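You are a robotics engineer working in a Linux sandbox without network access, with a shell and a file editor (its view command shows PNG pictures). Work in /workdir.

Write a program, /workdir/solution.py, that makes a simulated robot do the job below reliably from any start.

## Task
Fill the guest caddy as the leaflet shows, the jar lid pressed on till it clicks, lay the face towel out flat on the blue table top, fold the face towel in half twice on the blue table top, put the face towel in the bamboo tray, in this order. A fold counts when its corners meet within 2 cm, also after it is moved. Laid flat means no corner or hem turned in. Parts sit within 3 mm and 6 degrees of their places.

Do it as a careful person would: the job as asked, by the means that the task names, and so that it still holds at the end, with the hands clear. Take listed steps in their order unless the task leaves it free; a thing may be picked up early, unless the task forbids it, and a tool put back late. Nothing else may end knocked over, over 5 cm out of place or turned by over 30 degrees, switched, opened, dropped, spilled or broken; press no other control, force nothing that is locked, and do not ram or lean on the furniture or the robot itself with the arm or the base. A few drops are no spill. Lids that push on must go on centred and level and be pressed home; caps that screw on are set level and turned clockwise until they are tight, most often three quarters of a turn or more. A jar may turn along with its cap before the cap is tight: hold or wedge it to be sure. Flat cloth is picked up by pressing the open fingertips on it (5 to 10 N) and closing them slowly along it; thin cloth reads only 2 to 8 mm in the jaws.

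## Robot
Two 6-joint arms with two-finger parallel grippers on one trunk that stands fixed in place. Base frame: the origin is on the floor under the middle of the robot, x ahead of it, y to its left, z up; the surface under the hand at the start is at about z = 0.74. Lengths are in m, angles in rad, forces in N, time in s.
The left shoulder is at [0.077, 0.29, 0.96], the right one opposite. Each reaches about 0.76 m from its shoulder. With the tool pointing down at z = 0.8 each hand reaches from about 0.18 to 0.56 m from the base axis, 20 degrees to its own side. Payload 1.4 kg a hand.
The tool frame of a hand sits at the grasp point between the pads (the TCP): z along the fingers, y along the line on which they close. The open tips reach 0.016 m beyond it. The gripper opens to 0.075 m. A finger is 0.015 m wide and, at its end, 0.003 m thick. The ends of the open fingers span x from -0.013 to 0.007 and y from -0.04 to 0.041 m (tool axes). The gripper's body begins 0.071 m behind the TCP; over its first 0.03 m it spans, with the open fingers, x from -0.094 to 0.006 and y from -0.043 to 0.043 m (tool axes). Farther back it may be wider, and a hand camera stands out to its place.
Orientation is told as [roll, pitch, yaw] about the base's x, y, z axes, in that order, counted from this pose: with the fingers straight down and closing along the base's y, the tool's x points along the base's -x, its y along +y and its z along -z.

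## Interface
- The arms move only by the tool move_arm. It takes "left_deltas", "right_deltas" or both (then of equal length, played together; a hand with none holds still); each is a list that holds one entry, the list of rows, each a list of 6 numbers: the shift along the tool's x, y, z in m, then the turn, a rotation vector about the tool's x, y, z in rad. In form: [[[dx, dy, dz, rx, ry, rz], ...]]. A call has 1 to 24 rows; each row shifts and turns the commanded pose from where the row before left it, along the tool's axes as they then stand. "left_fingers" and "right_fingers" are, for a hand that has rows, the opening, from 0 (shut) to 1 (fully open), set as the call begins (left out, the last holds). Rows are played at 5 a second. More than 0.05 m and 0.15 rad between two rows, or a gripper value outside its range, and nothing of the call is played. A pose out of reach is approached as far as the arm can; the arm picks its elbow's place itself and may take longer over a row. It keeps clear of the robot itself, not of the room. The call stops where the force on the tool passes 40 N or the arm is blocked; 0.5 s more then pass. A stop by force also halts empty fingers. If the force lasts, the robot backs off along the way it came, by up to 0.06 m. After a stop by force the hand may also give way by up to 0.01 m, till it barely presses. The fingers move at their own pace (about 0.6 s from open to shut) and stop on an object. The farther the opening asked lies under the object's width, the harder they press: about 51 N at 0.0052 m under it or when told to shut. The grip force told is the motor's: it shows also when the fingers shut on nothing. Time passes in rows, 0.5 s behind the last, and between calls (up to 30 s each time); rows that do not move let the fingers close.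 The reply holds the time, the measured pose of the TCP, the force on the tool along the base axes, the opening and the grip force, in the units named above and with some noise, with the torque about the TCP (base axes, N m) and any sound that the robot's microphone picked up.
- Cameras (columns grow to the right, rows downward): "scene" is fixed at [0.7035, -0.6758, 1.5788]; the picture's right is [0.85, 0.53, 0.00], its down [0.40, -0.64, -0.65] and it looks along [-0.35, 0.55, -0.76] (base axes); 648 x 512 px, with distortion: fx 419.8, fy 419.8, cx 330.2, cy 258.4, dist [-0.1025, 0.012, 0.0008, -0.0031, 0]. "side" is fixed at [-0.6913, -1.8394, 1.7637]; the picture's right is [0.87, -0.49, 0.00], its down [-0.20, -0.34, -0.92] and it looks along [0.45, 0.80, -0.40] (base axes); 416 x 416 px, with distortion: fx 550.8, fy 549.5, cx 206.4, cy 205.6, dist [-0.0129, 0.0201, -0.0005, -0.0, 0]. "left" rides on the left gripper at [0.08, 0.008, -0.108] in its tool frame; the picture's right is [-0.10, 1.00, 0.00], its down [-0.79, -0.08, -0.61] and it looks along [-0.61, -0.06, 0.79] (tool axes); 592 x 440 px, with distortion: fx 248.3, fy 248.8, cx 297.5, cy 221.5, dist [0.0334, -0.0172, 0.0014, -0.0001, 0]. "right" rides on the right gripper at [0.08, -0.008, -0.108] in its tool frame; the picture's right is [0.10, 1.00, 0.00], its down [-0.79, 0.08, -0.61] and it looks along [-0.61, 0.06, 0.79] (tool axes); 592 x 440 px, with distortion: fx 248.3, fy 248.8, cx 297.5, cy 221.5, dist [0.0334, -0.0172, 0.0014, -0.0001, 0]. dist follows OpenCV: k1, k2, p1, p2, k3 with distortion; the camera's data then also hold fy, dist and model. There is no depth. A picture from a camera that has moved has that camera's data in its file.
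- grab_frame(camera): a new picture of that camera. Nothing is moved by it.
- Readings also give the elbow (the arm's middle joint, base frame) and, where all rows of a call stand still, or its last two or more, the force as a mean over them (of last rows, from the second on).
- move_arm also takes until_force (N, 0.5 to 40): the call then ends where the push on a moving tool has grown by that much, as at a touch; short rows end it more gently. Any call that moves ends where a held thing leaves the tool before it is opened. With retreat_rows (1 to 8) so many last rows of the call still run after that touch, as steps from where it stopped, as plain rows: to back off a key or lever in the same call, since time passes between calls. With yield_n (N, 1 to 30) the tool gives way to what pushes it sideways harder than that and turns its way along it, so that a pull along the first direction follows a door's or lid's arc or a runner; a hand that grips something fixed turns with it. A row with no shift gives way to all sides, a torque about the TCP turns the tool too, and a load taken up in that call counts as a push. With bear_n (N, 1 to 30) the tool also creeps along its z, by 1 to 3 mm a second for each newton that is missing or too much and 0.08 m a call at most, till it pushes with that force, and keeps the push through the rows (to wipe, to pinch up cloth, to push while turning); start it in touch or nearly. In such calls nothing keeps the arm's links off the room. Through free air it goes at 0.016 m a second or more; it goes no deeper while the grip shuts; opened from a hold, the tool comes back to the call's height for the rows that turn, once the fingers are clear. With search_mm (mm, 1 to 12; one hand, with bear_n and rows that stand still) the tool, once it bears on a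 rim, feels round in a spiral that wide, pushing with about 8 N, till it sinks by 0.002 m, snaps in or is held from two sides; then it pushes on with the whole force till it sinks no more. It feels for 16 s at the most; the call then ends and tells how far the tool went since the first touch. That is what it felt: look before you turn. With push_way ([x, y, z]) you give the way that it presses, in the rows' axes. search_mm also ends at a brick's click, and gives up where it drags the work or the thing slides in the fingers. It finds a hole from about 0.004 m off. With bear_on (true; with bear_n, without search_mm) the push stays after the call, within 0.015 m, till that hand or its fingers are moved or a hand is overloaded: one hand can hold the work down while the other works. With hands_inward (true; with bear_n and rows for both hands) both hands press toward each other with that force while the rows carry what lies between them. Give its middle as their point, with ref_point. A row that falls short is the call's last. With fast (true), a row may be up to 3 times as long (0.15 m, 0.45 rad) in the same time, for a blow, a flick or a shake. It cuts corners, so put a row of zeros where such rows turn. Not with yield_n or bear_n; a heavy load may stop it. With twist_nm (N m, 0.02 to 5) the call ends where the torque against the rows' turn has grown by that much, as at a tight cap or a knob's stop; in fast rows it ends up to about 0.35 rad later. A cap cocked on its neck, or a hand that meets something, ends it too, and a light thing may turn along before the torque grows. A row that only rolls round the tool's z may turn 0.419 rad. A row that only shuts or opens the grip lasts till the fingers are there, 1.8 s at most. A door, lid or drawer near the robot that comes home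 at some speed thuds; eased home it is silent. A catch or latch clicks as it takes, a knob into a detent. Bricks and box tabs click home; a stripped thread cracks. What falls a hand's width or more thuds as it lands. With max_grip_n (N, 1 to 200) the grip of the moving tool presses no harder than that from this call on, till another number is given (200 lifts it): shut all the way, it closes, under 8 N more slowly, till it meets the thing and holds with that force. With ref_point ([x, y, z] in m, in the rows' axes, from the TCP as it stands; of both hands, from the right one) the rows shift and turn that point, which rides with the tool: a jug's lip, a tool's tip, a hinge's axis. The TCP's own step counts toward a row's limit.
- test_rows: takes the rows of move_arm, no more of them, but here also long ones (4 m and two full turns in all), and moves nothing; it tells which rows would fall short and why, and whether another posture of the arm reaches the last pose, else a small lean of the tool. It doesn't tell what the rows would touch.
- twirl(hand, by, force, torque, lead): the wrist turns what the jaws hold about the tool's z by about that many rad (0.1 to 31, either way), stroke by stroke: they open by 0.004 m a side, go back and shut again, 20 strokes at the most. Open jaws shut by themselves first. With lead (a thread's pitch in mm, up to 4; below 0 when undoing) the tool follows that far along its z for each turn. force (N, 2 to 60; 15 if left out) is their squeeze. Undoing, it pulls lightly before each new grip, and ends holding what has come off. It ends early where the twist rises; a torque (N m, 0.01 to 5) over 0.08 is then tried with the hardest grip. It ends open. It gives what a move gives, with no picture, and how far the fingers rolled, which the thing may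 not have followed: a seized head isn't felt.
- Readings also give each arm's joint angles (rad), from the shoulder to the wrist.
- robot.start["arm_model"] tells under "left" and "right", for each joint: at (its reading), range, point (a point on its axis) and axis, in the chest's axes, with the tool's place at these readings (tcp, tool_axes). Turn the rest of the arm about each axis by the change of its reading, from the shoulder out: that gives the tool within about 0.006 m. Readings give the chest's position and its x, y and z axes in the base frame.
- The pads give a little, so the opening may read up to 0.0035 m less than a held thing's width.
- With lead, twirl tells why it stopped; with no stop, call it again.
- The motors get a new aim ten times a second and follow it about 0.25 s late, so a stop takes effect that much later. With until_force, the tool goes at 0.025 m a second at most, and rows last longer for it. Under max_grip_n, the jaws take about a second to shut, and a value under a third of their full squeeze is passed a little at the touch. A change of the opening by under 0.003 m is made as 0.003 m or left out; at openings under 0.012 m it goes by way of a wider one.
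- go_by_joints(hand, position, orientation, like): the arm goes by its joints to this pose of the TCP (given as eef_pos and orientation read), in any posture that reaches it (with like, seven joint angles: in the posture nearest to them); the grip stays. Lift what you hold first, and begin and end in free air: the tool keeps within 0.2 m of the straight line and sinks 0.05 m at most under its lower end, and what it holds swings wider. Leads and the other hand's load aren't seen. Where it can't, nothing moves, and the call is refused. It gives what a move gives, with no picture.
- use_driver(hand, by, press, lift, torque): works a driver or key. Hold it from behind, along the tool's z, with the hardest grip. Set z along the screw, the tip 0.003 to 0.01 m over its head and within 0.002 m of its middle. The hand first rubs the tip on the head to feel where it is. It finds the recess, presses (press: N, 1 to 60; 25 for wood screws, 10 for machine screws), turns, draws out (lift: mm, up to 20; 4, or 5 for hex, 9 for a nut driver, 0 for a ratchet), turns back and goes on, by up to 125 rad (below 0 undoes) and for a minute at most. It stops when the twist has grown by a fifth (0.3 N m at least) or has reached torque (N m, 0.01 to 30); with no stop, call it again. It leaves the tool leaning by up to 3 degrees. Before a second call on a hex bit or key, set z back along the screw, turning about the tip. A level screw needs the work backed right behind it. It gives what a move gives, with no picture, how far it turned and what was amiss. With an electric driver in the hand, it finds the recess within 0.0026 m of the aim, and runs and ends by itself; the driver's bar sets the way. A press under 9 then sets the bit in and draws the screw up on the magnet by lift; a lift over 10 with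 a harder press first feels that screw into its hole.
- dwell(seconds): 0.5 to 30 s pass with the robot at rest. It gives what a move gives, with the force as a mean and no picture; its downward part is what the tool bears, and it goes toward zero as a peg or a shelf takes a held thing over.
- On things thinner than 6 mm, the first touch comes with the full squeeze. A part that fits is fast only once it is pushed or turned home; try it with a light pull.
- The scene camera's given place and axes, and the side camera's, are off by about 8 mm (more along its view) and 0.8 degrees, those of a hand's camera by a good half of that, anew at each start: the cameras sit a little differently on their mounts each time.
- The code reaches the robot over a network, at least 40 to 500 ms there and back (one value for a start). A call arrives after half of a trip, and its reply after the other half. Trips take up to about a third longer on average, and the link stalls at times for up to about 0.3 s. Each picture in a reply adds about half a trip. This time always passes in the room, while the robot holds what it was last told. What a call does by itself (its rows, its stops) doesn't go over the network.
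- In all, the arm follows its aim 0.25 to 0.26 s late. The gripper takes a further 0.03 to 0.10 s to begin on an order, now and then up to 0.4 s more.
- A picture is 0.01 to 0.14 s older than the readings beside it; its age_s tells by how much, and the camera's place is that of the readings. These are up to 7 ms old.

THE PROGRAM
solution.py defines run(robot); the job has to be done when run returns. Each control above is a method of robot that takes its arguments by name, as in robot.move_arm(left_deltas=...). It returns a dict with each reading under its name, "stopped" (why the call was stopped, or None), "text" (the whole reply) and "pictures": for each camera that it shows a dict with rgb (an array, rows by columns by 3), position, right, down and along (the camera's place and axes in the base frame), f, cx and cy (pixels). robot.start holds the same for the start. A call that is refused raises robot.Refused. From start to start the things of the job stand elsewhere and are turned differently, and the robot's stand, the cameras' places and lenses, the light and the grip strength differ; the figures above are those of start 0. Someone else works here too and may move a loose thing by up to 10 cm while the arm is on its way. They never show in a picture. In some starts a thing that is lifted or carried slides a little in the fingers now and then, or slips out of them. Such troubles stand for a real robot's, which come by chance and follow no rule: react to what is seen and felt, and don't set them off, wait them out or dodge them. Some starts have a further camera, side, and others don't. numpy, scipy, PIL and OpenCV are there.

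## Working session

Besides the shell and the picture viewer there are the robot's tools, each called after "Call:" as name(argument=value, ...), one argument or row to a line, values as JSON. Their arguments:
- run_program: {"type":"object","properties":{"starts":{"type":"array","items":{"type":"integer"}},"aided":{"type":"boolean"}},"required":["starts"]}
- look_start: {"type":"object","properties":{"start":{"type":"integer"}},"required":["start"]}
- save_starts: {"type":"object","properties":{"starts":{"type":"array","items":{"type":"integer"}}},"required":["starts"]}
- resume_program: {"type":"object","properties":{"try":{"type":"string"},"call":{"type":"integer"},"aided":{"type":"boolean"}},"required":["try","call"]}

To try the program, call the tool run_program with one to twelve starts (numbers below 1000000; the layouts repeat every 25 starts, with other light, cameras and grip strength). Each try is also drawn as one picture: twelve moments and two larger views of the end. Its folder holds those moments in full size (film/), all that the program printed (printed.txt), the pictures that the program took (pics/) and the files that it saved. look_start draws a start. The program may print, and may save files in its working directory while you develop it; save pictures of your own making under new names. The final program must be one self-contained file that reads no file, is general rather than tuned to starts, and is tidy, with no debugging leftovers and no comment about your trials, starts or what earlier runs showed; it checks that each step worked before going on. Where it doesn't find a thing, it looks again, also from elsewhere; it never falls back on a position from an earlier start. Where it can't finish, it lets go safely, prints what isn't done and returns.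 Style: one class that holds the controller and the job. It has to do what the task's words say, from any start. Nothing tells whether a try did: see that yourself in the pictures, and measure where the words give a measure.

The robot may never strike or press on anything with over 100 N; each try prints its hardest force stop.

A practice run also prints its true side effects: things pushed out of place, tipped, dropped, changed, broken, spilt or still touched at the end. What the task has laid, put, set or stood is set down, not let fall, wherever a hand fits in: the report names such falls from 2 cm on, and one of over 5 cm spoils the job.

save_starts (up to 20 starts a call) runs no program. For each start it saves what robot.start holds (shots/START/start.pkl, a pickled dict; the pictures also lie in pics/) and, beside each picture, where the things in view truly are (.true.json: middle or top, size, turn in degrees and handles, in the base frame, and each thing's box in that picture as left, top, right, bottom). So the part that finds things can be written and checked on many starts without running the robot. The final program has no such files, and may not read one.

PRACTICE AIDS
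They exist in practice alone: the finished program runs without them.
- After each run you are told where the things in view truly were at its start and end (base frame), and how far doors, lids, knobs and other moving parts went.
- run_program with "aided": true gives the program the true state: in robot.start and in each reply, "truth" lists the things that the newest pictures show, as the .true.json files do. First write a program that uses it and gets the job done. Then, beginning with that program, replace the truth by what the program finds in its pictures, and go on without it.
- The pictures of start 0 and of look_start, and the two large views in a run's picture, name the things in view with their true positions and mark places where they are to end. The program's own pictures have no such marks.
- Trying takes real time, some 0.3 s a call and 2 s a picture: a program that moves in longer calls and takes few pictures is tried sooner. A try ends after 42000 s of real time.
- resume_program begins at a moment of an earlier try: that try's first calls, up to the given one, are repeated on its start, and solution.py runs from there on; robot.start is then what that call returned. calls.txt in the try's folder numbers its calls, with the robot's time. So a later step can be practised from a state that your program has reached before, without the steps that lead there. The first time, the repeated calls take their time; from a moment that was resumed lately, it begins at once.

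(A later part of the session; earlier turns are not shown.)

```bash
cd /workdir/dev; cat > e1.py <<'E'
from ed import edit
import re
edit('src/20_shapes.py',
("def lies(thing):","def on_table",'''def lies(name, thing):
    return name in TOPPLES and tilt_of(thing.axes) > 0.25


def as_fitted(name, fit):
    """A thing at the pose of a fit; the x of a round one goes the way that it leans."""
    round_axes = tilted(heading(fit.axes[:, 2]), tilt_of(fit.axes))
    return Record(p=fit.p, axes=fit.axes if SHAPES[name].period else round_axes)


'''))
edit('src/60_find.py',
("    def fit_part(self","    def fit_fallen(",'''    def fit_standing(self, view, name, tilt=0.004, height=0.0007):
        """The fit of a part whose tilt and height are so uncertain."""
        thing, turn = self.things[name], 0.1 if SHAPES[name].period else 1e-4
        spread = np.diag([tilt, tilt, turn, 0.004, 0.004, height]) ** 2
        looks, hidden = self.appearance(view, name, thing.p[2])
        return fit_closely(view, looks, thing.p, thing.axes, spread, hidden)

    def fit_part(self, view, name, least=0.4):
        """Sharpens a part's place by its outline in a near view; tells if it fits.  After a mishap
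        it may ride on an edge."""
        thing = self.things[name]
        if lies(name, thing):
            return self.fit_fallen(view, name, least)
        fit = self.fit_standing(view, name)
        if fit.share < 0.6 and self.had_mishap:
            leaning = self.fit_standing(view, name, 0.2, 0.004)
            if leaning.share > 0.7 and tilt_of(leaning.axes) > 0.1:
                self.things[name] = as_fitted(name, leaning)
                return True
        if fit.share > least:
            self.things[name] = Record(p=at(fit.p, thing.p[2]), axes=yawed(fit.twist[2]) @ thing.axes)
        return fit.share > least

'''),
("""            axes = tilted(heading(fit.axes[:, 2]), tilt_of(fit.axes))
            self.things[name] = Record(p=fit.p, axes=axes)
""","""            self.things[name] = as_fitted(name, fit)
"""),
("    def leans(self","    def find(",""))
edit('src/65_parts.py',
("lies(thing)","lies(name, thing)"),("lies(before)","lies(name, before)"),("lies(self.things[name])","lies(name, self.things[name])"),
("return thing.p + height * UP + grip.aside","return thing.p + height * thing.axes[:, 2] + grip.aside"),
("        plans, thing = [], self.things[name]","                put, put_yaw =",'''        plans, thing, hold = [], self.things[name], HOLDS[name]
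        for i, grip in enumerate(hold.righting if lies(name, thing) else hold.grips):
            for pitch in PITCHES:
                take, yaw = self.best_hold(name, thing, grip, pitch, True, but)
                ahead, _, up = thing.axes[:, 2] @ yawed(yaw)
                put_pitch = pitch + np.arctan2(ahead, up) - tilt_of(goal.axes) * np.cos(grip.turn)
'''),
("A lying part is turned up about the jaws' line.","A part that leans is turned up about the jaws' line."),
("            if norm(thing.p - before.p) < 0.008 and abs(turn) < 0.2:","            if (norm(thing.p - before.p) < 0.008\n                    and max(abs(turn), norm(thing.axes[:, 2] - before.axes[:, 2])) < 0.2):"),
("        squared = yawed(wrap(yaw_of(axes)","        stop = self.has(name) and",'''        # The jaws square the part to themselves and draw it to their middle.
        held = axes.T @ yawed(wrap(yaw_of(axes) - plan.grip.turn - yaw_of(thing.axes), np.pi)) @ thing.axes
        held = rot(np.cross(held[:, 2], unit(held[:, 2] * [1, 0, 1]))) @ held
        middle = (thing.p + hold.height * thing.axes[:, 2] - p) @ axes * [1, 0, 1]
        self.held[name] = Record(hand=hand, plan=plan, axes=held,
                                 p=middle - [0.0, plan.grip.aside, 0.0] - hold.height * held[:, 2])
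        lift = 0.016 + hold.depth * (thing.p[2] > TABLE)
'''),
("""            askew |= abs(wrap(yaw_of(thing.axes) - yaw_of(seat.axes), np.pi)) > 0.08 or self.leans(view, name)
""","""            askew |= abs(wrap(yaw_of(thing.axes) - yaw_of(seat.axes), np.pi)) > 0.08
            askew |= tilt_of(self.fit_standing(view, name, 0.1, 0.004).axes) > 0.11
        askew |= tilt_of(thing.axes) > 0.1
"""))
edit('dev/spy.py',("lies(J.things[n])","lies(n, J.things[n])"),("spy('leans', lambda J, r, v, n: f'{n} {r} {mm(FIT[0].twist)}')\n",""),
("{versus(J, n)} {fitted()} {v.landmarks}","{versus(J, n)} {fitted()} tilt {np.degrees(tilt_of(J.things[n].axes)):.0f} {v.landmarks}"))
edit('dev/xw.py',("spy('ridge', lambda","LIMIT = [14]",""))
E
python e1.py; grep -n "lies(" ../src/*.py | cut -c1-140; cat > t_a.py <<'E'
from lib import *
r='052_start117'; D=run_log(r); S=states(r)
for k,k2 in ((36,38),(44,46),(62,65),(81,83)):
    J=job_at(D,S,k); J.had_mishap=True; v=J.look('left'); ok=J.fit_part(v,'dish',.6); th=J.things['dish']
    pl=J.plan_hold('dish',J.seat('dish'))
    print(k,ok,th.p*1000,np.degrees(tilt_of(th.axes)).round(),th.axes[:,2],pl and {k:np.round(x,2) for k,x in vars(pl).items() if k!='grip'},pl and pl.grip.width)
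    J=job_at(D,S,k2); J.had_mishap=True; v=J.look('left'); J.things['dish']=th; ok=J.fit_part(v,'dish'); th=J.things['dish']
    print('   ',ok,th.p*1000,np.degrees(tilt_of(th.axes)).round())
E
python t_a.py; python t_fall.py 2>&1 | cut -c1-200
```

```text
../src/20_shapes.py:106:def lies(name, thing):
../src/60_find.py:91:        if lies(name, thing):
../src/65_parts.py:12:        bed = HOLDS[name].bed if thing.p[2] > TABLE and not lies(name, thing) else ()
../src/65_parts.py:34:        if lies(name, thing):
../src/65_parts.py:53:        for i, grip in enumerate(hold.righting if lies(name, thing) else hold.grips):
../src/65_parts.py:72:        caddy, solids = self.things["caddy"], self.solids(*[name] * lies(name, self.things[name]))
../src/65_parts.py:103:            if lies(name, thing) != lies(name, before):
../src/65_parts.py:106:            turn *= bool(SHAPES[name].period or lies(name, thing))
../src/65_parts.py:204:        goal = self.free_places(name)[0] if lies(name, self.things[name]) else self.seat(name)
../src/65_parts.py:219:        elif lies(name, self.things[name]) and not (
../src/65_parts.py:318:                if lies(name, self.things[name]):
36 True [427.64 200.79 757.95] 12.0 [0.01 0.21 0.98] {'yaw': np.float64(0.02), 'pitch': np.float64(0.0), 'put_yaw': np.float64(0.01), 'put_pitch': np.float64(0.02), 'value': np.float64(0.01)} 0.052
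    True [430.16 201.12 757.95] 12.0
44 True [429.39 200.74 756.23] 17.0 [0.   0.3  0.96] {'yaw': np.float64(0.02), 'pitch': np.float64(0.0), 'put_yaw': np.float64(0.01), 'put_pitch': np.float64(0.01), 'value': np.float64(0.01)} 0.052
    True [429.22 200.21 756.23] 17.0
62 True [429.52 200.05 755.51] 18.0 [-0.01  0.3   0.95] {'yaw': np.float64(0.01), 'pitch': np.float64(0.0), 'put_yaw': np.float64(0.01), 'put_pitch': np.float64(-0.01), 'value': np.float64(0.01)} 0.052
    True [428.95 199.23 755.51] 18.0
81 True [429.28 201.82 755.15] 17.0 [-0.01  0.3   0.95] {'yaw': np.float64(-0.0), 'pitch': np.float64(0.0), 'put_yaw': np.float64(0.01), 'put_pitch': np.float64(-0.01), 'value': np.float64(0.01)} 0.052
    True [428.95 201.23 755.15] 17.0
051_start3 [112, 114, 116, 118] True ('mid [328. 121. 761.] tilt 90 dir -72', np.float64(0.79)) 1s
 near 120 True mid [327. 123. 761.] tilt 90 dir -72 0.76
  fit True mid [327. 124. 762.] tilt 89 dir -69
  true [([0.326, 0.122, 0.762], 90, 21.0)]
   False 1s
   PLAN True mid [310. 162. 761.] tilt 90 dir 71 {'yaw': np.float64(-1.208), 'pitch': np.float64(0.0), 'put_yaw': np.float64(1.246), 'put_pitch': np.float64(-0.013), 'value': np.float64(0.008)}
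   True 1s
 near 135 True mid [325. 124. 761.] tilt 90 dir -72 0.72
  fit True mid [325. 124. 763.] tilt 88 dir -69
  true [([0.326, 0.122, 0.762], 90, 21.0)]
   False 1s
   PLAN True mid [310. 162. 761.] tilt 90 dir 71 {'yaw': np.float64(-1.208), 'pitch': np.float64(0.3), 'put_yaw': np.float64(1.246), 'put_pitch': np.float64(0.259), 'value': np.float64(-0.003)}
   True 0s
051_start13 [70, 72, 74, 76] True ('mid [543. 274. 783.] tilt 63 dir 1', np.float64(0.83)) 1s
051_start13 [78, 80, 82, 84] True ('mid [539. 274. 783.] tilt 63 dir 0', np.float64(0.79)) 1s
051_start13 [86, 88, 90, 92] True ('mid [542. 275. 783.] tilt 63 dir 0', np.float64(0.76)) 1s
 near 94 True mid [537. 274. 783.] tilt 63 dir 4 0.82
  fit True mid [537. 275. 784.] tilt 63 dir 3
  true [([0.54, 0.274, 0.779], 64, 92.0)]
   False 1s
   PLAN True mid [382. 150. 761.] tilt 90 dir 75 {'yaw': np.float64(0.045), 'pitch': np.float64(0.6), 'put_yaw': np.float64(1.315), 'put_pitch': np.float64(0.12), 'value': np.float64(0.004)}
   True 0s
```

```bash
cd /workdir/dev; cat > x22.py <<'E'
SPOIL = {126: 'f1', 131: 'f2', 140: 'tray'}
VETO = []
_neat = neat_corners
def neat_corners(*a):
    if VETO and VETO[0] == STEP[0] and inspect.stack()[1].function == 'do_towel':
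        log('VETO', VETO.pop()); return None
    return _neat(*a)
spy('side_spot', lambda J, r, h, ends, away: f'{h} inset {im(abs((ends[0].xy - r.tip[:2]) @ turned_left(away)))} twist {wrap(r.attitude[0] - heading(away) + SIDE[h] * np.pi / 2):.2f} pitch {r.attitude[1]}')
def main(robot):
    n = start_number(robot); LIMIT[0] = 18
    if n in SPOIL:
        VETO.append(SPOIL[n]); J = towel_job(robot)
    else:
        J = GuestCaddyJob(robot)
        J.look_around()
        for name in SEATS:
            try: J.seat_part(name)
            except Trouble as e: log('FAILED', name, e)
    try: J.do_towel()
    finally: rel(J, 'END'); log('PARTS', [n + in_seat(J, n)[1:] for n in SEATS])
    J.park(*HANDS)
run = tapped(main)
E
cd ..; dev/build.sh dev/spy.py dev/xw.py dev/x22.py; cat dev/smoke.py; python dev/smoke.py 051_start10 60 2>&1 | tail -5
```

```text
2578 solution.py
import sys,os,pickle,cv2,numpy as np
D=pickle.load(open('/workdir/runs/%s/log.pkl'%(sys.argv[1] if len(sys.argv)>1 else '015_start1'),'rb'))
os.makedirs('/tmp/smoke_start1',exist_ok=True); os.chdir('/tmp/smoke_start1')
for n,kw,rr in D['calls']:
    for p in (rr.get('pictures') or {}).values(): p['rgb']=cv2.imdecode(p['rgb'],1)
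class R:
    Refused=RuntimeError; start=D['start']; i=0; n=0
    def __getattr__(s,name):
        def call(**kw):
            s.n+=1
            if s.n>int(sys.argv[2] if len(sys.argv)>2 else 45): raise SystemError('smoke done')
            j=next(j for j in range(s.i,len(D['calls'])) if D['calls'][j][0]==name and D['calls'][j][1].get('camera')==kw.get('camera'))
            if kw.get('camera')!='scene': s.i=j+1
            return D['calls'][j][2]
        return call
g={}; exec(compile(open('/workdir/solution.py').read(),'solution.py','exec'),g); g['run'](R())
print(os.popen('cut -c1-170 log.txt | grep -v "^  " | tail -12').read())
[60 106] SCENE [('mug', [479.0, 384.0, 790.0], 0), ('jar', [479.0, 324.0, 775.0], 0), ('dish', [479.0, 259.0, 761.0], 0), ('bottle', [479.0, 197.0, 792.0], 0), ('soap', [
[60 106] Traceback (most recent call last):
SystemError: smoke done
```

```bash
cd /workdir; cut -c1-170 /tmp/smoke_start1/log.txt | grep -v "^  " | head -30
```

```text
[0 0] cwd /tmp/smoke_start1
[12 15] see_part dish 0.87 z0.740
[12 15] see_part soap 0.89 z0.740
[12 15] see_part jar 0.84 z0.740
[12 15] see_part lid 0.85 z0.740
[12 15] see_part bottle 0.73 z0.740
[12 15] see_part mug 0.82 z0.740
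[12 15] find ['caddy [-0.3, 2.1, 0.0] -0.1deg', 'tray [-3.0, -2.5, 0.0] -0.1deg', 'dish [2.0, 1.0, 0.0] -2.1deg', 'soap [2.9, 4.7, 0.0] 1.3deg', 'jar [1.4, 2.4, 0.0]', 'l
[13 22] plan_hold dish 0 {'yaw': -1.362, 'pitch': 0.0, 'put_yaw': -0.002, 'put_pitch': 0.0, 'value': 0.013}
[15 27] fit_part dish [-0.7, 0.5, 0.0] -0.5deg share 0.89 n 129 tilt 0 []
[16 28] settle tries 0 err [-0.4, -0.4, 0.9] from [-0.4, -0.4, 0.9] 
[17 28] fit_part dish [-1.0, 0.1, 0.0] -0.6deg share 0.79 n 108 tilt 0 []
[18 30] grip [(0.0515, 30.2)]
[20 38] move carry [[397, 128, 788], [397, 128, 812], [478, 261, 812]]
[21 38] see_held dish *0.93/100 [9, 0, -1] 0.93/100 [12, 0, -2] ['caddy'] E [-1.3, 0.3, 27.4] T [-1.0, 0.5, 28.0] yaw 0 tilt 0
[23 40] see_held dish *0.87/93 [2, 0, 0] 0.89/92 [8, 0, 0] ['caddy'] E [-1.1, -0.1, 20.9] T [-2.0, 0.5, 21.0] yaw 0 tilt 0
[24 41] settle tries 0 err [-0.7, -0.3, 0.6] from [-0.7, -0.3, 0.6] T [-1.0, 0.5, 19.0] yaw 0 tilt 1
[25 43] go press 3.0 err [-0.9, 0.3, -1.2] F [-2.2  0.2  3.1] T [-1.0, 0.5, 0.0] yaw 0 tilt 1
[26 44] goes_home dish True
[27 46] grip [(0.0624, 0.2)]
[29 47] fit_part dish [0.0, 2.1, 0.0] 0.0deg share 1.00 n 106 tilt 0 ['caddy']
[29 47] check_seated DONE dish T [-1.0, 0.5, 0.0] yaw 0 tilt 0 est [-0.8, -0.0, 0.0] caddy [-0.2, 2.6, 0.0] -0.0deg
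[30 48] plan_hold soap 0 {'yaw': 0.268, 'pitch': 0.0, 'put_yaw': -0.001, 'put_pitch': 0.0, 'value': 0.014}
[32 51] fit_part soap [0.9, 2.9, 0.0] -0.2deg share 1.00 n 101 tilt 0 ['caddy']
[33 53] settle tries 0 err [-0.0, 0.2, 1.0] from [-0.0, 0.2, 1.0] 
[34 53] fit_part soap [0.1, 3.0, 0.0] -0.1deg share 0.91 n 95 tilt 0 []
[35 55] grip [(0.0362, 24.7)]
[37 62] move carry [[377, 515, 782], [377, 515, 818], [479, 261, 818]]
[38 62] see_held soap *0.90/62 [1, -1, -2] 0.90/62 [4, -1, -2] ['caddy'] E [0.7, -0.4, 28.9] T [0.0, 0.5, 29.0] yaw 0 tilt 0
[40 63] see_held soap *0.83/65 [10, 0, 0] 0.89/63 [55, 1, -1] ['caddy'] E [-1.5, -0.2, 20.7] T [-2.0, 0.5, 21.0] yaw 0 tilt 0
```

Call:
run_program(
  starts=[132,133,142,129,143,145,128,144,130,126,131,140],
  aided=true,
)

```text
start 132: the program ran to its end; ended at 1074 s after 574 calls; force stops 0; side effects: none; picture: runs/053_start132/film.png
truly, at the start (base frame, m): tooth mug middle [0.402, 0.377, 0.782], turned 29.0 degrees; balm jar middle [0.385, 0.21, 0.767], turned -111.0 degrees; soap dish middle [0.301, 0.107, 0.753], turned -19.0 degrees; lotion bottle middle [0.39, 0.053, 0.784], turned 155.0 degrees; guest soap middle [0.266, 0.241, 0.751], turned -28.0 degrees; jar lid middle [0.286, 0.332, 0.747], turned 150.0 degrees; face towel middle [0.444, -0.266, 0.759], its own corners [[0.523, -0.179, 0.743], [0.472, -0.318, 0.743], [0.454, -0.372, 0.747], [0.342, -0.162, 0.749]], 35% lying open; blue table top top [0.58, -0.17, 0.74], turned -90.0 degrees; bamboo tray top [0.405, -0.52, 0.745], turned -90.0 degrees; guest caddy middle [0.48, 0.14, 0.751], turned -90.0 degrees; bamboo tray middle [0.405, -0.52, 0.751], turned -90.0 degrees
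truly, at the end (base frame, m): tooth mug middle [0.48, 0.233, 0.79], turned -19.0 degrees; balm jar middle [0.48, 0.174, 0.775], turned -132.0 degrees; soap dish middle [0.48, 0.109, 0.761], turned -90.0 degrees; lotion bottle middle [0.48, 0.046, 0.792], turned 150.0 degrees; guest soap middle [0.481, 0.108, 0.775], turned -90.0 degrees; jar lid middle [0.48, 0.174, 0.802], turned -178.0 degrees; face towel middle [0.422, -0.193, 0.743], its own corners [[0.555, -0.037, 0.743], [0.267, -0.058, 0.743], [0.283, -0.346, 0.751], [0.576, -0.332, 0.743]], 100% lying open; blue table top top [0.58, -0.17, 0.74], turned -90.0 degrees; bamboo tray top [0.405, -0.52, 0.745], turned -90.0 degrees; bamboo tray middle [0.405, -0.52, 0.751], turned -90.0 degrees; guest caddy middle [0.48, 0.14, 0.751], turned -90.0 degrees
Caddy: stopped in row 5 (left hand): the held thing left the tool; the commanded pose is now the measured one
Towel: missed a layer of the towel
Towel: missed a layer of the towel
Towel: missed a layer of the towel
Towel: missed a layer of the towel
Towel: missed the towel
Towel: missed the towel
e SystemError('limit')
                     ^^^^^^^^^^^^^^^^^^^^^^^^^^
SystemError: limit

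start 133: the program ran to its end; ended at 1306 s after 589 calls; force stops 0; side effects: none; picture: runs/053_start133/film.png
truly, at the start (base frame, m): tooth mug middle [0.374, 0.372, 0.782], turned 176.0 degrees; balm jar middle [0.366, 0.142, 0.767], turned -85.0 degrees; soap dish middle [0.414, -0.032, 0.753], turned -45.0 degrees; lotion bottle middle [0.256, 0.377, 0.784], turned -104.0 degrees; guest soap middle [0.322, 0.253, 0.751], turned 109.0 degrees; jar lid middle [0.318, 0.026, 0.747], turned -27.0 degrees; face towel middle [0.443, -0.217, 0.761], its own corners [[0.526, -0.143, 0.743], [0.471, -0.272, 0.743], [0.449, -0.324, 0.746], [0.35, -0.108, 0.748]], 33% lying open; blue table top top [0.58, -0.12, 0.74], turned -90.0 degrees; bamboo tray top [0.405, -0.47, 0.745], turned -90.0 degrees; bamboo tray middle [0.405, -0.47, 0.751], turned -90.0 degrees; guest caddy middle [0.48, 0.19, 0.751], turned -90.0 degrees
truly, at the end (base frame, m): tooth mug middle [0.479, 0.284, 0.79], turned 138.0 degrees; balm jar middle [0.48, 0.224, 0.775], turned -90.0 degrees; soap dish middle [0.479, 0.159, 0.761], turned -90.0 degrees; lotion bottle middle [0.479, 0.096, 0.792], turned -117.0 degrees; guest soap middle [0.479, 0.158, 0.775], turned 90.0 degrees; jar lid middle [0.48, 0.224, 0.802], turned -13.0 degrees; face towel middle [0.385, -0.181, 0.747], its own corners [[0.452, -0.032, 0.743], [0.436, -0.33, 0.743], [0.453, -0.332, 0.746], [0.457, -0.034, 0.748]], 51% lying open; blue table top top [0.58, -0.12, 0.74], turned -90.0 degrees; bamboo tray top [0.405, -0.47, 0.745], turned -90.0 degrees; bamboo tray middle [0.405, -0.47, 0.751], turned -90.0 degrees; guest caddy middle [0.48, 0.19, 0.751], turned -90.0 degrees
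Towel: missed a layer of the towel
Towel: missed a layer of the towel
e SystemError('limit')
                     ^^^^^^^^^^^^^^^^^^^^^^^^^^
SystemError: limit

start 142: the program ran to its end; ended at 1384 s after 751 calls; force stops 0; side effects: none; picture: runs/053_start142/film.png
truly, at the start (base frame, m): tooth mug middle [0.318, 0.429, 0.782], turned 77.0 degrees; balm jar middle [0.219, 0.012, 0.767], turned 111.0 degrees; soap dish middle [0.4, 0.019, 0.753], turned 29.0 degrees; lotion bottle middle [0.276, 0.305, 0.784], turned 39.0 degrees; guest soap middle [0.273, 0.158, 0.751], turned -150.0 degrees; jar lid middle [0.206, 0.251, 0.747], turned 155.0 degrees; face towel middle [0.491, -0.131, 0.761], its own corners [[0.516, -0.013, 0.743], [0.539, -0.163, 0.743], [0.546, -0.219, 0.748], [0.359, -0.08, 0.748]], 33% lying open; blue table top top [0.53, -0.07, 0.74], turned -90.0 degrees; bamboo tray top [0.355, -0.42, 0.745], turned -90.0 degrees; bamboo tray middle [0.355, -0.42, 0.751], turned -90.0 degrees; guest caddy middle [0.43, 0.24, 0.751], turned -90.0 degrees; leaflet middle [0.617, 0.292, 0.873], turned -96.0 degrees
truly, at the end (base frame, m): tooth mug middle [0.428, 0.333, 0.79], turned 22.0 degrees; balm jar middle [0.428, 0.273, 0.775], turned 130.0 degrees; soap dish middle [0.429, 0.209, 0.761], turned 90.0 degrees; lotion bottle middle [0.429, 0.146, 0.792], turned 27.0 degrees; guest soap middle [0.429, 0.209, 0.775], turned -90.0 degrees; jar lid middle [0.428, 0.273, 0.802], turned -144.0 degrees; face towel middle [0.405, -0.191, 0.753], its own corners [[0.479, -0.264, 0.753], [0.474, -0.207, 0.76], [0.472, -0.266, 0.743], [0.477, -0.264, 0.748]], 29% lying open; blue table top top [0.53, -0.07, 0.74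], turned -90.0 degrees; bamboo tray top [0.344, -0.42, 0.745], turned -93.0 degrees; bamboo tray middle [0.344, -0.42, 0.751], turned -93.0 degrees; guest caddy middle [0.429, 0.239, 0.751], turned -90.0 degrees; leaflet middle [0.617, 0.292, 0.873], turned -96.0 degrees; glazed planter middle [0.785, -0.54, 0.825], turned -90.0 degrees
Caddy: the dish does not go into its seat
Caddy: the jar does not go into its seat
Towel: missed a layer of the towel
Towel: missed the towel
e SystemError('limit')
                     ^^^^^^^^^^^^^^^^^^^^^^^^^^
SystemError: limit

start 129: the program ran to its end; ended at 1086 s after 576 calls; force stops 0; side effects: none; picture: runs/053_start129/film.png
truly, at the start (base frame, m): tooth mug middle [0.367, 0.548, 0.782], turned -108.0 degrees; balm jar middle [0.291, 0.512, 0.767], turned 6.0 degrees; soap dish middle [0.352, 0.28, 0.753], turned -96.0 degrees; lotion bottle middle [0.353, 0.168, 0.784], turned -121.0 degrees; guest soap middle [0.292, 0.38, 0.751], turned 144.0 degrees; jar lid middle [0.277, 0.073, 0.747], turned -48.0 degrees; face towel middle [0.434, -0.044, 0.761], its own corners [[0.498, 0.061, 0.743], [0.475, -0.089, 0.743], [0.472, -0.144, 0.746], [0.316, 0.031, 0.749]], 33% lying open; blue table top top [0.58, 0.03, 0.74], turned -90.0 degrees; bamboo tray top [0.405, -0.32, 0.745], turned -90.0 degrees; bamboo tray middle [0.405, -0.32, 0.751], turned -90.0 degrees; guest caddy middle [0.48, 0.34, 0.751], turned -90.0 degrees
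truly, at the end (base frame, m): tooth mug middle [0.479, 0.433, 0.79], turned -72.0 degrees; balm jar middle [0.48, 0.373, 0.775], turned -38.0 degrees; soap dish middle [0.479, 0.309, 0.761], turned -90.0 degrees; lotion bottle middle [0.481, 0.246, 0.792], turned -115.0 degrees; guest soap middle [0.48, 0.309, 0.775], turned 90.0 degrees; jar lid middle [0.48, 0.373, 0.802], turned 8.0 degrees; face towel middle [0.376, -0.03, 0.743], its own corners [[0.226, -0.173, 0.747], [0.519, -0.18, 0.752], [0.522, 0.115, 0.743], [0.23, 0.118, 0.746]], 100% lying open; blue table top top [0.58, 0.03, 0.74], turned -90.0 degrees; bamboo tray top [0.405, -0.32, 0.745], turned -90.0 degrees; bamboo tray middle [0.405, -0.32, 0.751], turned -90.0 degrees; guest caddy middle [0.48, 0.34, 0.751], turned -90.0 degrees
Towel: missed a layer of the towel
Towel: missed a layer of the towel
Towel: missed a layer of the towel
e SystemError('limit')
                     ^^^^^^^^^^^^^^^^^^^^^^^^^^
SystemError: limit

start 143: the program ran to its end; ended at 720 s after 398 calls; force stops 0; side effects: none; picture: runs/053_start143/film.png
truly, at the start (base frame, m): tooth mug middle [0.337, 0.38, 0.782], turned -12.0 degrees; balm jar middle [0.302, 0.181, 0.767], turned 73.0 degrees; soap dish middle [0.267, -0.04, 0.753], turned -130.0 degrees; lotion bottle middle [0.365, -0.004, 0.784], turned -22.0 degrees; guest soap middle [0.193, 0.207, 0.751], turned 4.0 degrees; jar lid middle [0.263, 0.327, 0.747], turned -3.0 degrees; face towel middle [0.497, -0.147, 0.761], its own corners [[0.545, -0.034, 0.743], [0.545, -0.183, 0.743], [0.549, -0.239, 0.745], [0.368, -0.09, 0.748]], 33% lying open; bamboo tray top [0.355, -0.47, 0.745], turned -90.0 degrees; guest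 caddy middle [0.43, 0.19, 0.751], turned -90.0 degrees; bamboo tray middle [0.355, -0.47, 0.751], turned -90.0 degrees
truly, at the end (base frame, m): tooth mug middle [0.429, 0.283, 0.79], turned -53.0 degrees; balm jar middle [0.43, 0.224, 0.775], turned 67.0 degrees; soap dish middle [0.43, 0.16, 0.761], turned -90.0 degrees; lotion bottle middle [0.431, 0.096, 0.792], turned -17.0 degrees; guest soap middle [0.429, 0.161, 0.775], turned 93.0 degrees; jar lid middle [0.43, 0.224, 0.802], turned 81.0 degrees; face towel middle [0.363, -0.472, 0.758], its own corners [[0.295, -0.527, 0.748], [0.288, -0.536, 0.753], [0.288, -0.536, 0.759], [0.299, -0.536, 0.769]], 25% lying open; blue table top top [0.53, -0.12, 0.74], turned -90.0 degrees; bamboo tray top [0.355, -0.47, 0.745], turned -90.0 degrees; bamboo tray middle [0.355, -0.47, 0.751], turned -90.0 degrees; guest caddy middle [0.43, 0.19, 0.751], turned -90.0 degrees
Caddy: the fingers have no room to let go of the soap

start 145: the program ran to its end; ended at 980 s after 543 calls; force stops 0; side effects: none; picture: runs/053_start145/film.png
truly, at the start (base frame, m): tooth mug middle [0.396, 0.48, 0.782], turned 78.0 degrees; balm jar middle [0.297, 0.269, 0.767], turned -46.0 degrees; soap dish middle [0.277, 0.061, 0.753], turned 148.0 degrees; lotion bottle middle [0.303, 0.159, 0.784], turned -59.0 degrees; guest soap middle [0.235, 0.339, 0.751], turned 100.0 degrees; jar lid middle [0.274, 0.459, 0.747], turned -105.0 degrees; face towel middle [0.35, -0.113, 0.761], its own corners [[0.384, 0.002, 0.743], [0.405, -0.148, 0.743], [0.409, -0.201, 0.747], [0.215, -0.067, 0.746]], 34% lying open; blue table top top [0.53, -0.02, 0.74], turned -90.0 degrees; bamboo tray top [0.355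, -0.37, 0.745], turned -90.0 degrees; guest caddy middle [0.43, 0.29, 0.751], turned -90.0 degrees; bamboo tray middle [0.355, -0.37, 0.751], turned -90.0 degrees
truly, at the end (base frame, m): tooth mug middle [0.43, 0.384, 0.79], turned 109.0 degrees; balm jar middle [0.429, 0.324, 0.775], turned -68.0 degrees; soap dish middle [0.43, 0.26, 0.761], turned 90.0 degrees; lotion bottle middle [0.43, 0.196, 0.792], turned -43.0 degrees; guest soap middle [0.429, 0.259, 0.775], turned 91.0 degrees; jar lid middle [0.429, 0.324, 0.802], turned -172.0 degrees; face towel middle [0.422, -0.147, 0.753], its own corners [[0.491, -0.207, 0.743], [0.504, -0.199, 0.744], [0.503, -0.211, 0.755], [0.501, -0.194, 0.765]], 27% lying open; blue table top top [0.53, -0.02, 0.74], turned -90.0 degrees; bamboo tray top [0.355, -0.37, 0.745], turned -90.0 degrees; bamboo tray middle [0.355, -0.37, 0.751], turned -90.0 degrees; guest caddy middle [0.43, 0.29, 0.751], turned -90.0 degrees; glazed planter middle [0.785, -0.49, 0.825], turned -90.0 degrees
Towel: missed a layer of the towel
Towel: missed a layer of the towel
Towel: missed a layer of the towel
e SystemError('limit')
                     ^^^^^^^^^^^^^^^^^^^^^^^^^^
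SystemError: limit

start 128: the program ran to its end; ended at 1000 s after 474 calls; force stops 0; side effects: none; picture: runs/053_start128/film.png
truly, at the start (base frame, m): tooth mug middle [0.284, 0.42, 0.782], turned 94.0 degrees; balm jar middle [0.324, 0.348, 0.767], turned 14.0 degrees; soap dish middle [0.31, 0.159, 0.753], turned -7.0 degrees; lotion bottle middle [0.242, 0.086, 0.784], turned -118.0 degrees; guest soap middle [0.23, 0.29, 0.751], turned 10.0 degrees; jar lid middle [0.293, 0.515, 0.747], turned 51.0 degrees; face towel middle [0.388, 0.011, 0.76], its own corners [[0.429, 0.119, 0.743], [0.445, -0.023, 0.743], [0.453, -0.077, 0.749], [0.249, 0.05, 0.748]], 35% lying open; blue table top top [0.53, 0.03, 0.74], turned -90.0 degrees; bamboo tray top [0.355, -0.32, 0.745], turned -90.0 degrees; guest caddy middle [0.43, 0.34, 0.751], turned -90.0 degrees; leaflet middle [0.617, 0.279, 0.873], turned -95.0 degrees; bamboo tray middle [0.355, -0.32, 0.751], turned -90.0 degrees
truly, at the end (base frame, m): tooth mug middle [0.43, 0.434, 0.79], turned 119.0 degrees; balm jar middle [0.429, 0.374, 0.775], turned 6.0 degrees; soap dish middle [0.429, 0.309, 0.761], turned -90.0 degrees; lotion bottle middle [0.43, 0.246, 0.792], turned -97.0 degrees; guest soap middle [0.43, 0.309, 0.775], turned 91.0 degrees; jar lid middle [0.429, 0.374, 0.802], turned 30.0 degrees; face towel middle [0.452, -0.053, 0.743], its own corners [[0.335, 0.117, 0.747], [0.622, 0.064, 0.743], [0.566, -0.229, 0.743], [0.277, -0.166, 0.746]], 100% lying open; blue table top top [0.53, 0.03, 0.74], turned -90.0 degrees; bamboo tray top [0.355, -0.32, 0.745], turned -90.0 degrees; bamboo tray middle [0.355, -0.32, 0.751], turned -90.0 degrees; leaflet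 middle [0.617, 0.279, 0.873], turned -95.0 degrees; guest caddy middle [0.43, 0.34, 0.751], turned -90.0 degrees; glazed planter middle [0.785, -0.44, 0.825], turned -90.0 degrees
Towel: the towel is not where it was seen
Towel: the towel is not where it was seen
Towel: the towel is not where it was seen
Towel: the towel is not where it was seen
Towel: the towel is not where it was seen
Towel: the towel is not where it was seen
Towel: the towel is not where it was seen
Towel: the towel is not where it was seen
Towel: the towel is not where it was seen
e SystemError('limit')
                     ^^^^^^^^^^^^^^^^^^^^^^^^^^
SystemError: limit

start 144: the program ran to its end; ended at 1509 s after 649 calls; force stops 0; side effects: none; picture: runs/053_start144/film.png
truly, at the start (base frame, m): tooth mug middle [0.393, 0.108, 0.782], turned -100.0 degrees; balm jar middle [0.497, -0.1, 0.767], turned -79.0 degrees; soap dish middle [0.46, 0.018, 0.753], turned -122.0 degrees; lotion bottle middle [0.432, -0.077, 0.784], turned 73.0 degrees; guest soap middle [0.36, 0.19, 0.751], turned 4.0 degrees; jar lid middle [0.371, 0.323, 0.747], turned 70.0 degrees; face towel middle [0.562, -0.273, 0.76], its own corners [[0.584, -0.156, 0.743], [0.615, -0.299, 0.743], [0.628, -0.35, 0.747], [0.421, -0.234, 0.747]], 34% lying open; blue table top top [0.68, -0.17, 0.74], turned -90.0 degrees; bamboo tray top [0.505, -0.52, 0.745], turned -90.0 degrees; guest caddy middle [0.58, 0.14, 0.751], turned -90.0 degrees; bamboo tray middle [0.505, -0.52, 0.751], turned -90.0 degrees
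truly, at the end (base frame, m): tooth mug middle [0.58, 0.234, 0.79], turned -110.0 degrees; balm jar middle [0.581, 0.174, 0.775], turned -48.0 degrees; soap dish middle [0.58, 0.109, 0.761], turned -89.0 degrees; lotion bottle middle [0.58, 0.047, 0.792], turned 82.0 degrees; guest soap middle [0.579, 0.108, 0.775], turned 90.0 degrees; jar lid middle [0.581, 0.174, 0.802], turned 64.0 degrees; face towel middle [0.387, -0.216, 0.748], its own corners [[0.431, -0.064, 0.769], [0.435, -0.358, 0.755], [0.433, -0.366, 0.743], [0.407, -0.08, 0.743]], 48% lying open; blue table top top [0.68, -0.17, 0.74], turned -90.0 degrees; bamboo tray top [0.505, -0.52, 0.745], turned -90.0 degrees; bamboo tray middle [0.505, -0.52, 0.751], turned -90.0 degrees; guest caddy middle [0.58, 0.14, 0.751], turned -90.0 degrees
Caddy: the left hand cannot reach [0.574 0.131 0.804]
Towel: the towel is not where it was seen
Towel: missed the towel
e SystemError('limit')
                     ^^^^^^^^^^^^^^^^^^^^^^^^^^
SystemError: limit

start 130: the program ran to its end; ended at 1290 s after 617 calls; force stops 0; side effects: none; picture: runs/053_start130/film.png
truly, at the start (base frame, m): tooth mug middle [0.503, 0.474, 0.782], turned 108.0 degrees; balm jar middle [0.437, 0.261, 0.767], turned 117.0 degrees; soap dish middle [0.465, 0.056, 0.753], turned 84.0 degrees; lotion bottle middle [0.424, 0.136, 0.784], turned 97.0 degrees; guest soap middle [0.595, 0.512, 0.751], turned 34.0 degrees; jar lid middle [0.36, 0.222, 0.747], turned -13.0 degrees; face towel middle [0.608, -0.051, 0.761], its own corners [[0.676, 0.053, 0.743], [0.651, -0.096, 0.743], [0.648, -0.149, 0.746], [0.486, 0.02, 0.748]], 33% lying open; blue table top top [0.68, -0.02, 0.74], turned -90.0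 degrees; bamboo tray top [0.505, -0.37, 0.745], turned -90.0 degrees; guest caddy middle [0.58, 0.29, 0.751], turned -90.0 degrees; bamboo tray middle [0.505, -0.37, 0.751], turned -90.0 degrees
truly, at the end (base frame, m): tooth mug middle [0.58, 0.383, 0.79], turned 96.0 degrees; balm jar middle [0.58, 0.324, 0.775], turned 116.0 degrees; soap dish middle [0.58, 0.259, 0.761], turned 90.0 degrees; lotion bottle middle [0.579, 0.196, 0.792], turned 99.0 degrees; guest soap middle [0.58, 0.259, 0.775], turned -88.0 degrees; jar lid middle [0.58, 0.324, 0.802], turned 5.0 degrees; face towel middle [0.461, -0.03, 0.745], its own corners [[0.559, 0.145, 0.743], [0.628, -0.136, 0.757], [0.349, -0.205, 0.743], [0.417, 0.066, 0.752]], 89% lying open; blue table top top [0.68, -0.02, 0.74], turned -90.0 degrees; bamboo tray top [0.505, -0.37, 0.745], turned -90.0 degrees; bamboo tray middle [0.505, -0.37, 0.751], turned -90.0 degrees; guest caddy middle [0.58, 0.29, 0.751], turned -90.0 degrees
Caddy: no room to take the soap
Caddy: the caddy does not stay in sight
Towel: missed a layer of the towel
Towel: missed a layer of the towel
Towel: missed a layer of the towel
Towel: missed a layer of the towel
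e SystemError('limit')
                     ^^^^^^^^^^^^^^^^^^^^^^^^^^
SystemError: limit

start 126: the program ran to its end; ended at 830 s after 446 calls; force stops 0; side effects: none; picture: runs/053_start126/film.png
truly, at the start (base frame, m): tooth mug middle [0.414, 0.314, 0.782], turned -97.0 degrees; balm jar middle [0.301, 0.327, 0.767], turned -106.0 degrees; soap dish middle [0.385, 0.088, 0.753], turned -152.0 degrees; lotion bottle middle [0.445, 0.168, 0.784], turned -90.0 degrees; guest soap middle [0.39, 0.394, 0.751], turned -112.0 degrees; jar lid middle [0.341, 0.194, 0.747], turned -49.0 degrees; face towel middle [0.511, -0.2, 0.762], its own corners [[0.58, -0.107, 0.743], [0.553, -0.245, 0.743], [0.546, -0.296, 0.744], [0.394, -0.121, 0.749]], 31% lying open; blue table top top [0.63, -0.12, 0.74], turned -90.0 degrees; bamboo tray top [0.455, -0.47, 0.745], turned -90.0 degrees; guest caddy middle [0.53, 0.19, 0.751], turned -90.0 degrees; bamboo tray middle [0.455, -0.47, 0.751], turned -90.0 degrees
truly, at the end (base frame, m): tooth mug middle [0.414, 0.314, 0.782], turned -97.0 degrees; balm jar middle [0.301, 0.327, 0.767], turned -106.0 degrees; soap dish middle [0.318, 0.103, 0.753], turned -144.0 degrees; lotion bottle middle [0.445, 0.168, 0.784], turned -90.0 degrees; guest soap middle [0.39, 0.394, 0.751], turned -112.0 degrees; jar lid middle [0.341, 0.194, 0.747], turned -49.0 degrees; face towel middle [0.375, -0.25, 0.753], its own corners [[0.433, -0.322, 0.757], [0.439, -0.305, 0.757], [0.438, -0.329, 0.749], [0.45, -0.32, 0.743]], 26% lying open; blue table top top [0.63, -0.12, 0.74], turned -90.0 degrees; bamboo tray top [0.455, -0.47, 0.745], turned -90.0 degrees; bamboo tray middle [0.455, -0.47, 0.751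], turned -90.0 degrees; guest caddy middle [0.53, 0.19, 0.751], turned -90.0 degrees
Towel: missed a layer of the towel
Towel: missed a layer of the towel
Towel: missed a layer of the towel
e SystemError('limit')
                     ^^^^^^^^^^^^^^^^^^^^^^^^^^
SystemError: limit

start 131: the program ran to its end; ended at 837 s after 450 calls; force stops 0; side effects: none; picture: runs/053_start131/film.png
truly, at the start (base frame, m): tooth mug middle [0.426, 0.554, 0.782], turned 162.0 degrees; balm jar middle [0.328, 0.45, 0.767], turned 18.0 degrees; soap dish middle [0.294, 0.345, 0.753], turned 9.0 degrees; lotion bottle middle [0.255, 0.212, 0.784], turned -48.0 degrees; guest soap middle [0.258, 0.562, 0.751], turned 3.0 degrees; jar lid middle [0.385, 0.342, 0.747], turned -173.0 degrees; face towel middle [0.525, -0.006, 0.761], its own corners [[0.555, 0.11, 0.743], [0.57, -0.038, 0.743], [0.578, -0.097, 0.748], [0.406, 0.057, 0.749]], 33% lying open; blue table top top [0.58, 0.03, 0.74], turned -90.0 degrees; bamboo tray top [0.405, -0.32, 0.745], turned -90.0 degrees; guest caddy middle [0.48, 0.34, 0.751], turned -90.0 degrees; leaflet middle [0.671, 0.308, 0.873], turned -93.0 degrees; bamboo tray middle [0.405, -0.32, 0.751], turned -90.0 degrees
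truly, at the end (base frame, m): tooth mug middle [0.426, 0.554, 0.782], turned 162.0 degrees; balm jar middle [0.328, 0.45, 0.767], turned 18.0 degrees; soap dish middle [0.294, 0.345, 0.753], turned 9.0 degrees; lotion bottle middle [0.255, 0.212, 0.784], turned -48.0 degrees; guest soap middle [0.258, 0.562, 0.751], turned 3.0 degrees; jar lid middle [0.385, 0.342, 0.747], turned -173.0 degrees; face towel middle [0.346, -0.049, 0.744], its own corners [[0.169, -0.149, 0.746], [0.45, -0.212, 0.743], [0.523, 0.066, 0.743], [0.231, 0.114, 0.754]], 97% lying open; blue table top top [0.58, 0.03, 0.74], turned -90.0 degrees; bamboo tray top [0.405, -0.32, 0.745], turned -90.0 degrees; bamboo tray middle [0.405, -0.32, 0.751], turned -90.0 degrees; guest caddy middle [0.48, 0.34, 0.751], turned -90.0 degrees
Towel: missed a layer of the towel
Towel: missed a layer of the towel
Towel: missed a layer of the towel
Towel: missed a layer of the towel
Towel: missed a layer of the towel
Towel: missed a layer of the towel
e SystemError('limit')
                     ^^^^^^^^^^^^^^^^^^^^^^^^^^
SystemError: limit

start 140: the program ran to its end; ended at 1076 s after 457 calls; force stops 0; side effects: none; picture: runs/053_start140/film.png
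truly, at the start (base frame, m): tooth mug middle [0.229, 0.433, 0.782], turned -3.0 degrees; balm jar middle [0.325, 0.409, 0.767], turned -77.0 degrees; soap dish middle [0.297, 0.264, 0.753], turned -113.0 degrees; lotion bottle middle [0.22, 0.306, 0.784], turned -90.0 degrees; guest soap middle [0.224, 0.524, 0.751], turned -160.0 degrees; jar lid middle [0.389, 0.57, 0.747], turned -75.0 degrees; face towel middle [0.419, 0.001, 0.76], its own corners [[0.451, 0.113, 0.743], [0.476, -0.032, 0.743], [0.484, -0.084, 0.749], [0.282, 0.04, 0.748]], 35% lying open; blue table top top [0.53, 0.03, 0.74], turned -90.0 degrees; bamboo tray top [0.355, -0.32, 0.745], turned -90.0 degrees; guest caddy middle [0.43, 0.34, 0.751], turned -90.0 degrees; bamboo tray middle [0.355, -0.32, 0.751], turned -90.0 degrees
truly, at the end (base frame, m): tooth mug middle [0.229, 0.433, 0.782], turned -3.0 degrees; balm jar middle [0.325, 0.409, 0.767], turned -77.0 degrees; soap dish middle [0.297, 0.264, 0.753], turned -113.0 degrees; lotion bottle middle [0.22, 0.306, 0.784], turned -90.0 degrees; guest soap middle [0.224, 0.524, 0.751], turned -160.0 degrees; jar lid middle [0.389, 0.57, 0.747], turned -75.0 degrees; face towel middle [0.444, -0.095, 0.751], its own corners [[0.534, -0.142, 0.754], [0.529, -0.142, 0.748], [0.526, -0.145, 0.743], [0.531, -0.121, 0.76]], 28% lying open; blue table top top [0.53, 0.03, 0.74], turned -90.0 degrees; bamboo tray top [0.355, -0.32, 0.745], turned -90.0 degrees; bamboo tray middle [0.355, -0.32, 0.751], turned -90.0 degrees; guest caddy middle [0.43, 0.34, 0.751], turned -90.0 degrees; glazed planter middle [0.785, -0.44, 0.825], turned -90.0 degrees; leaflet middle [0.688, 0.349, 0.873], turned -107.0 degrees
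Towel: stopped in row 5 (right hand): the held thing left the tool; the commanded pose is now the measured one
Towel: missed a layer of the towel
Towel: missed a layer of the towel
Towel: missed a layer of the towel
Towel: the towel is not where it was seen
e SystemError('limit')
                     ^^^^^^^^^^^^^^^^^^^^^^^^^^
SystemError: limit
```

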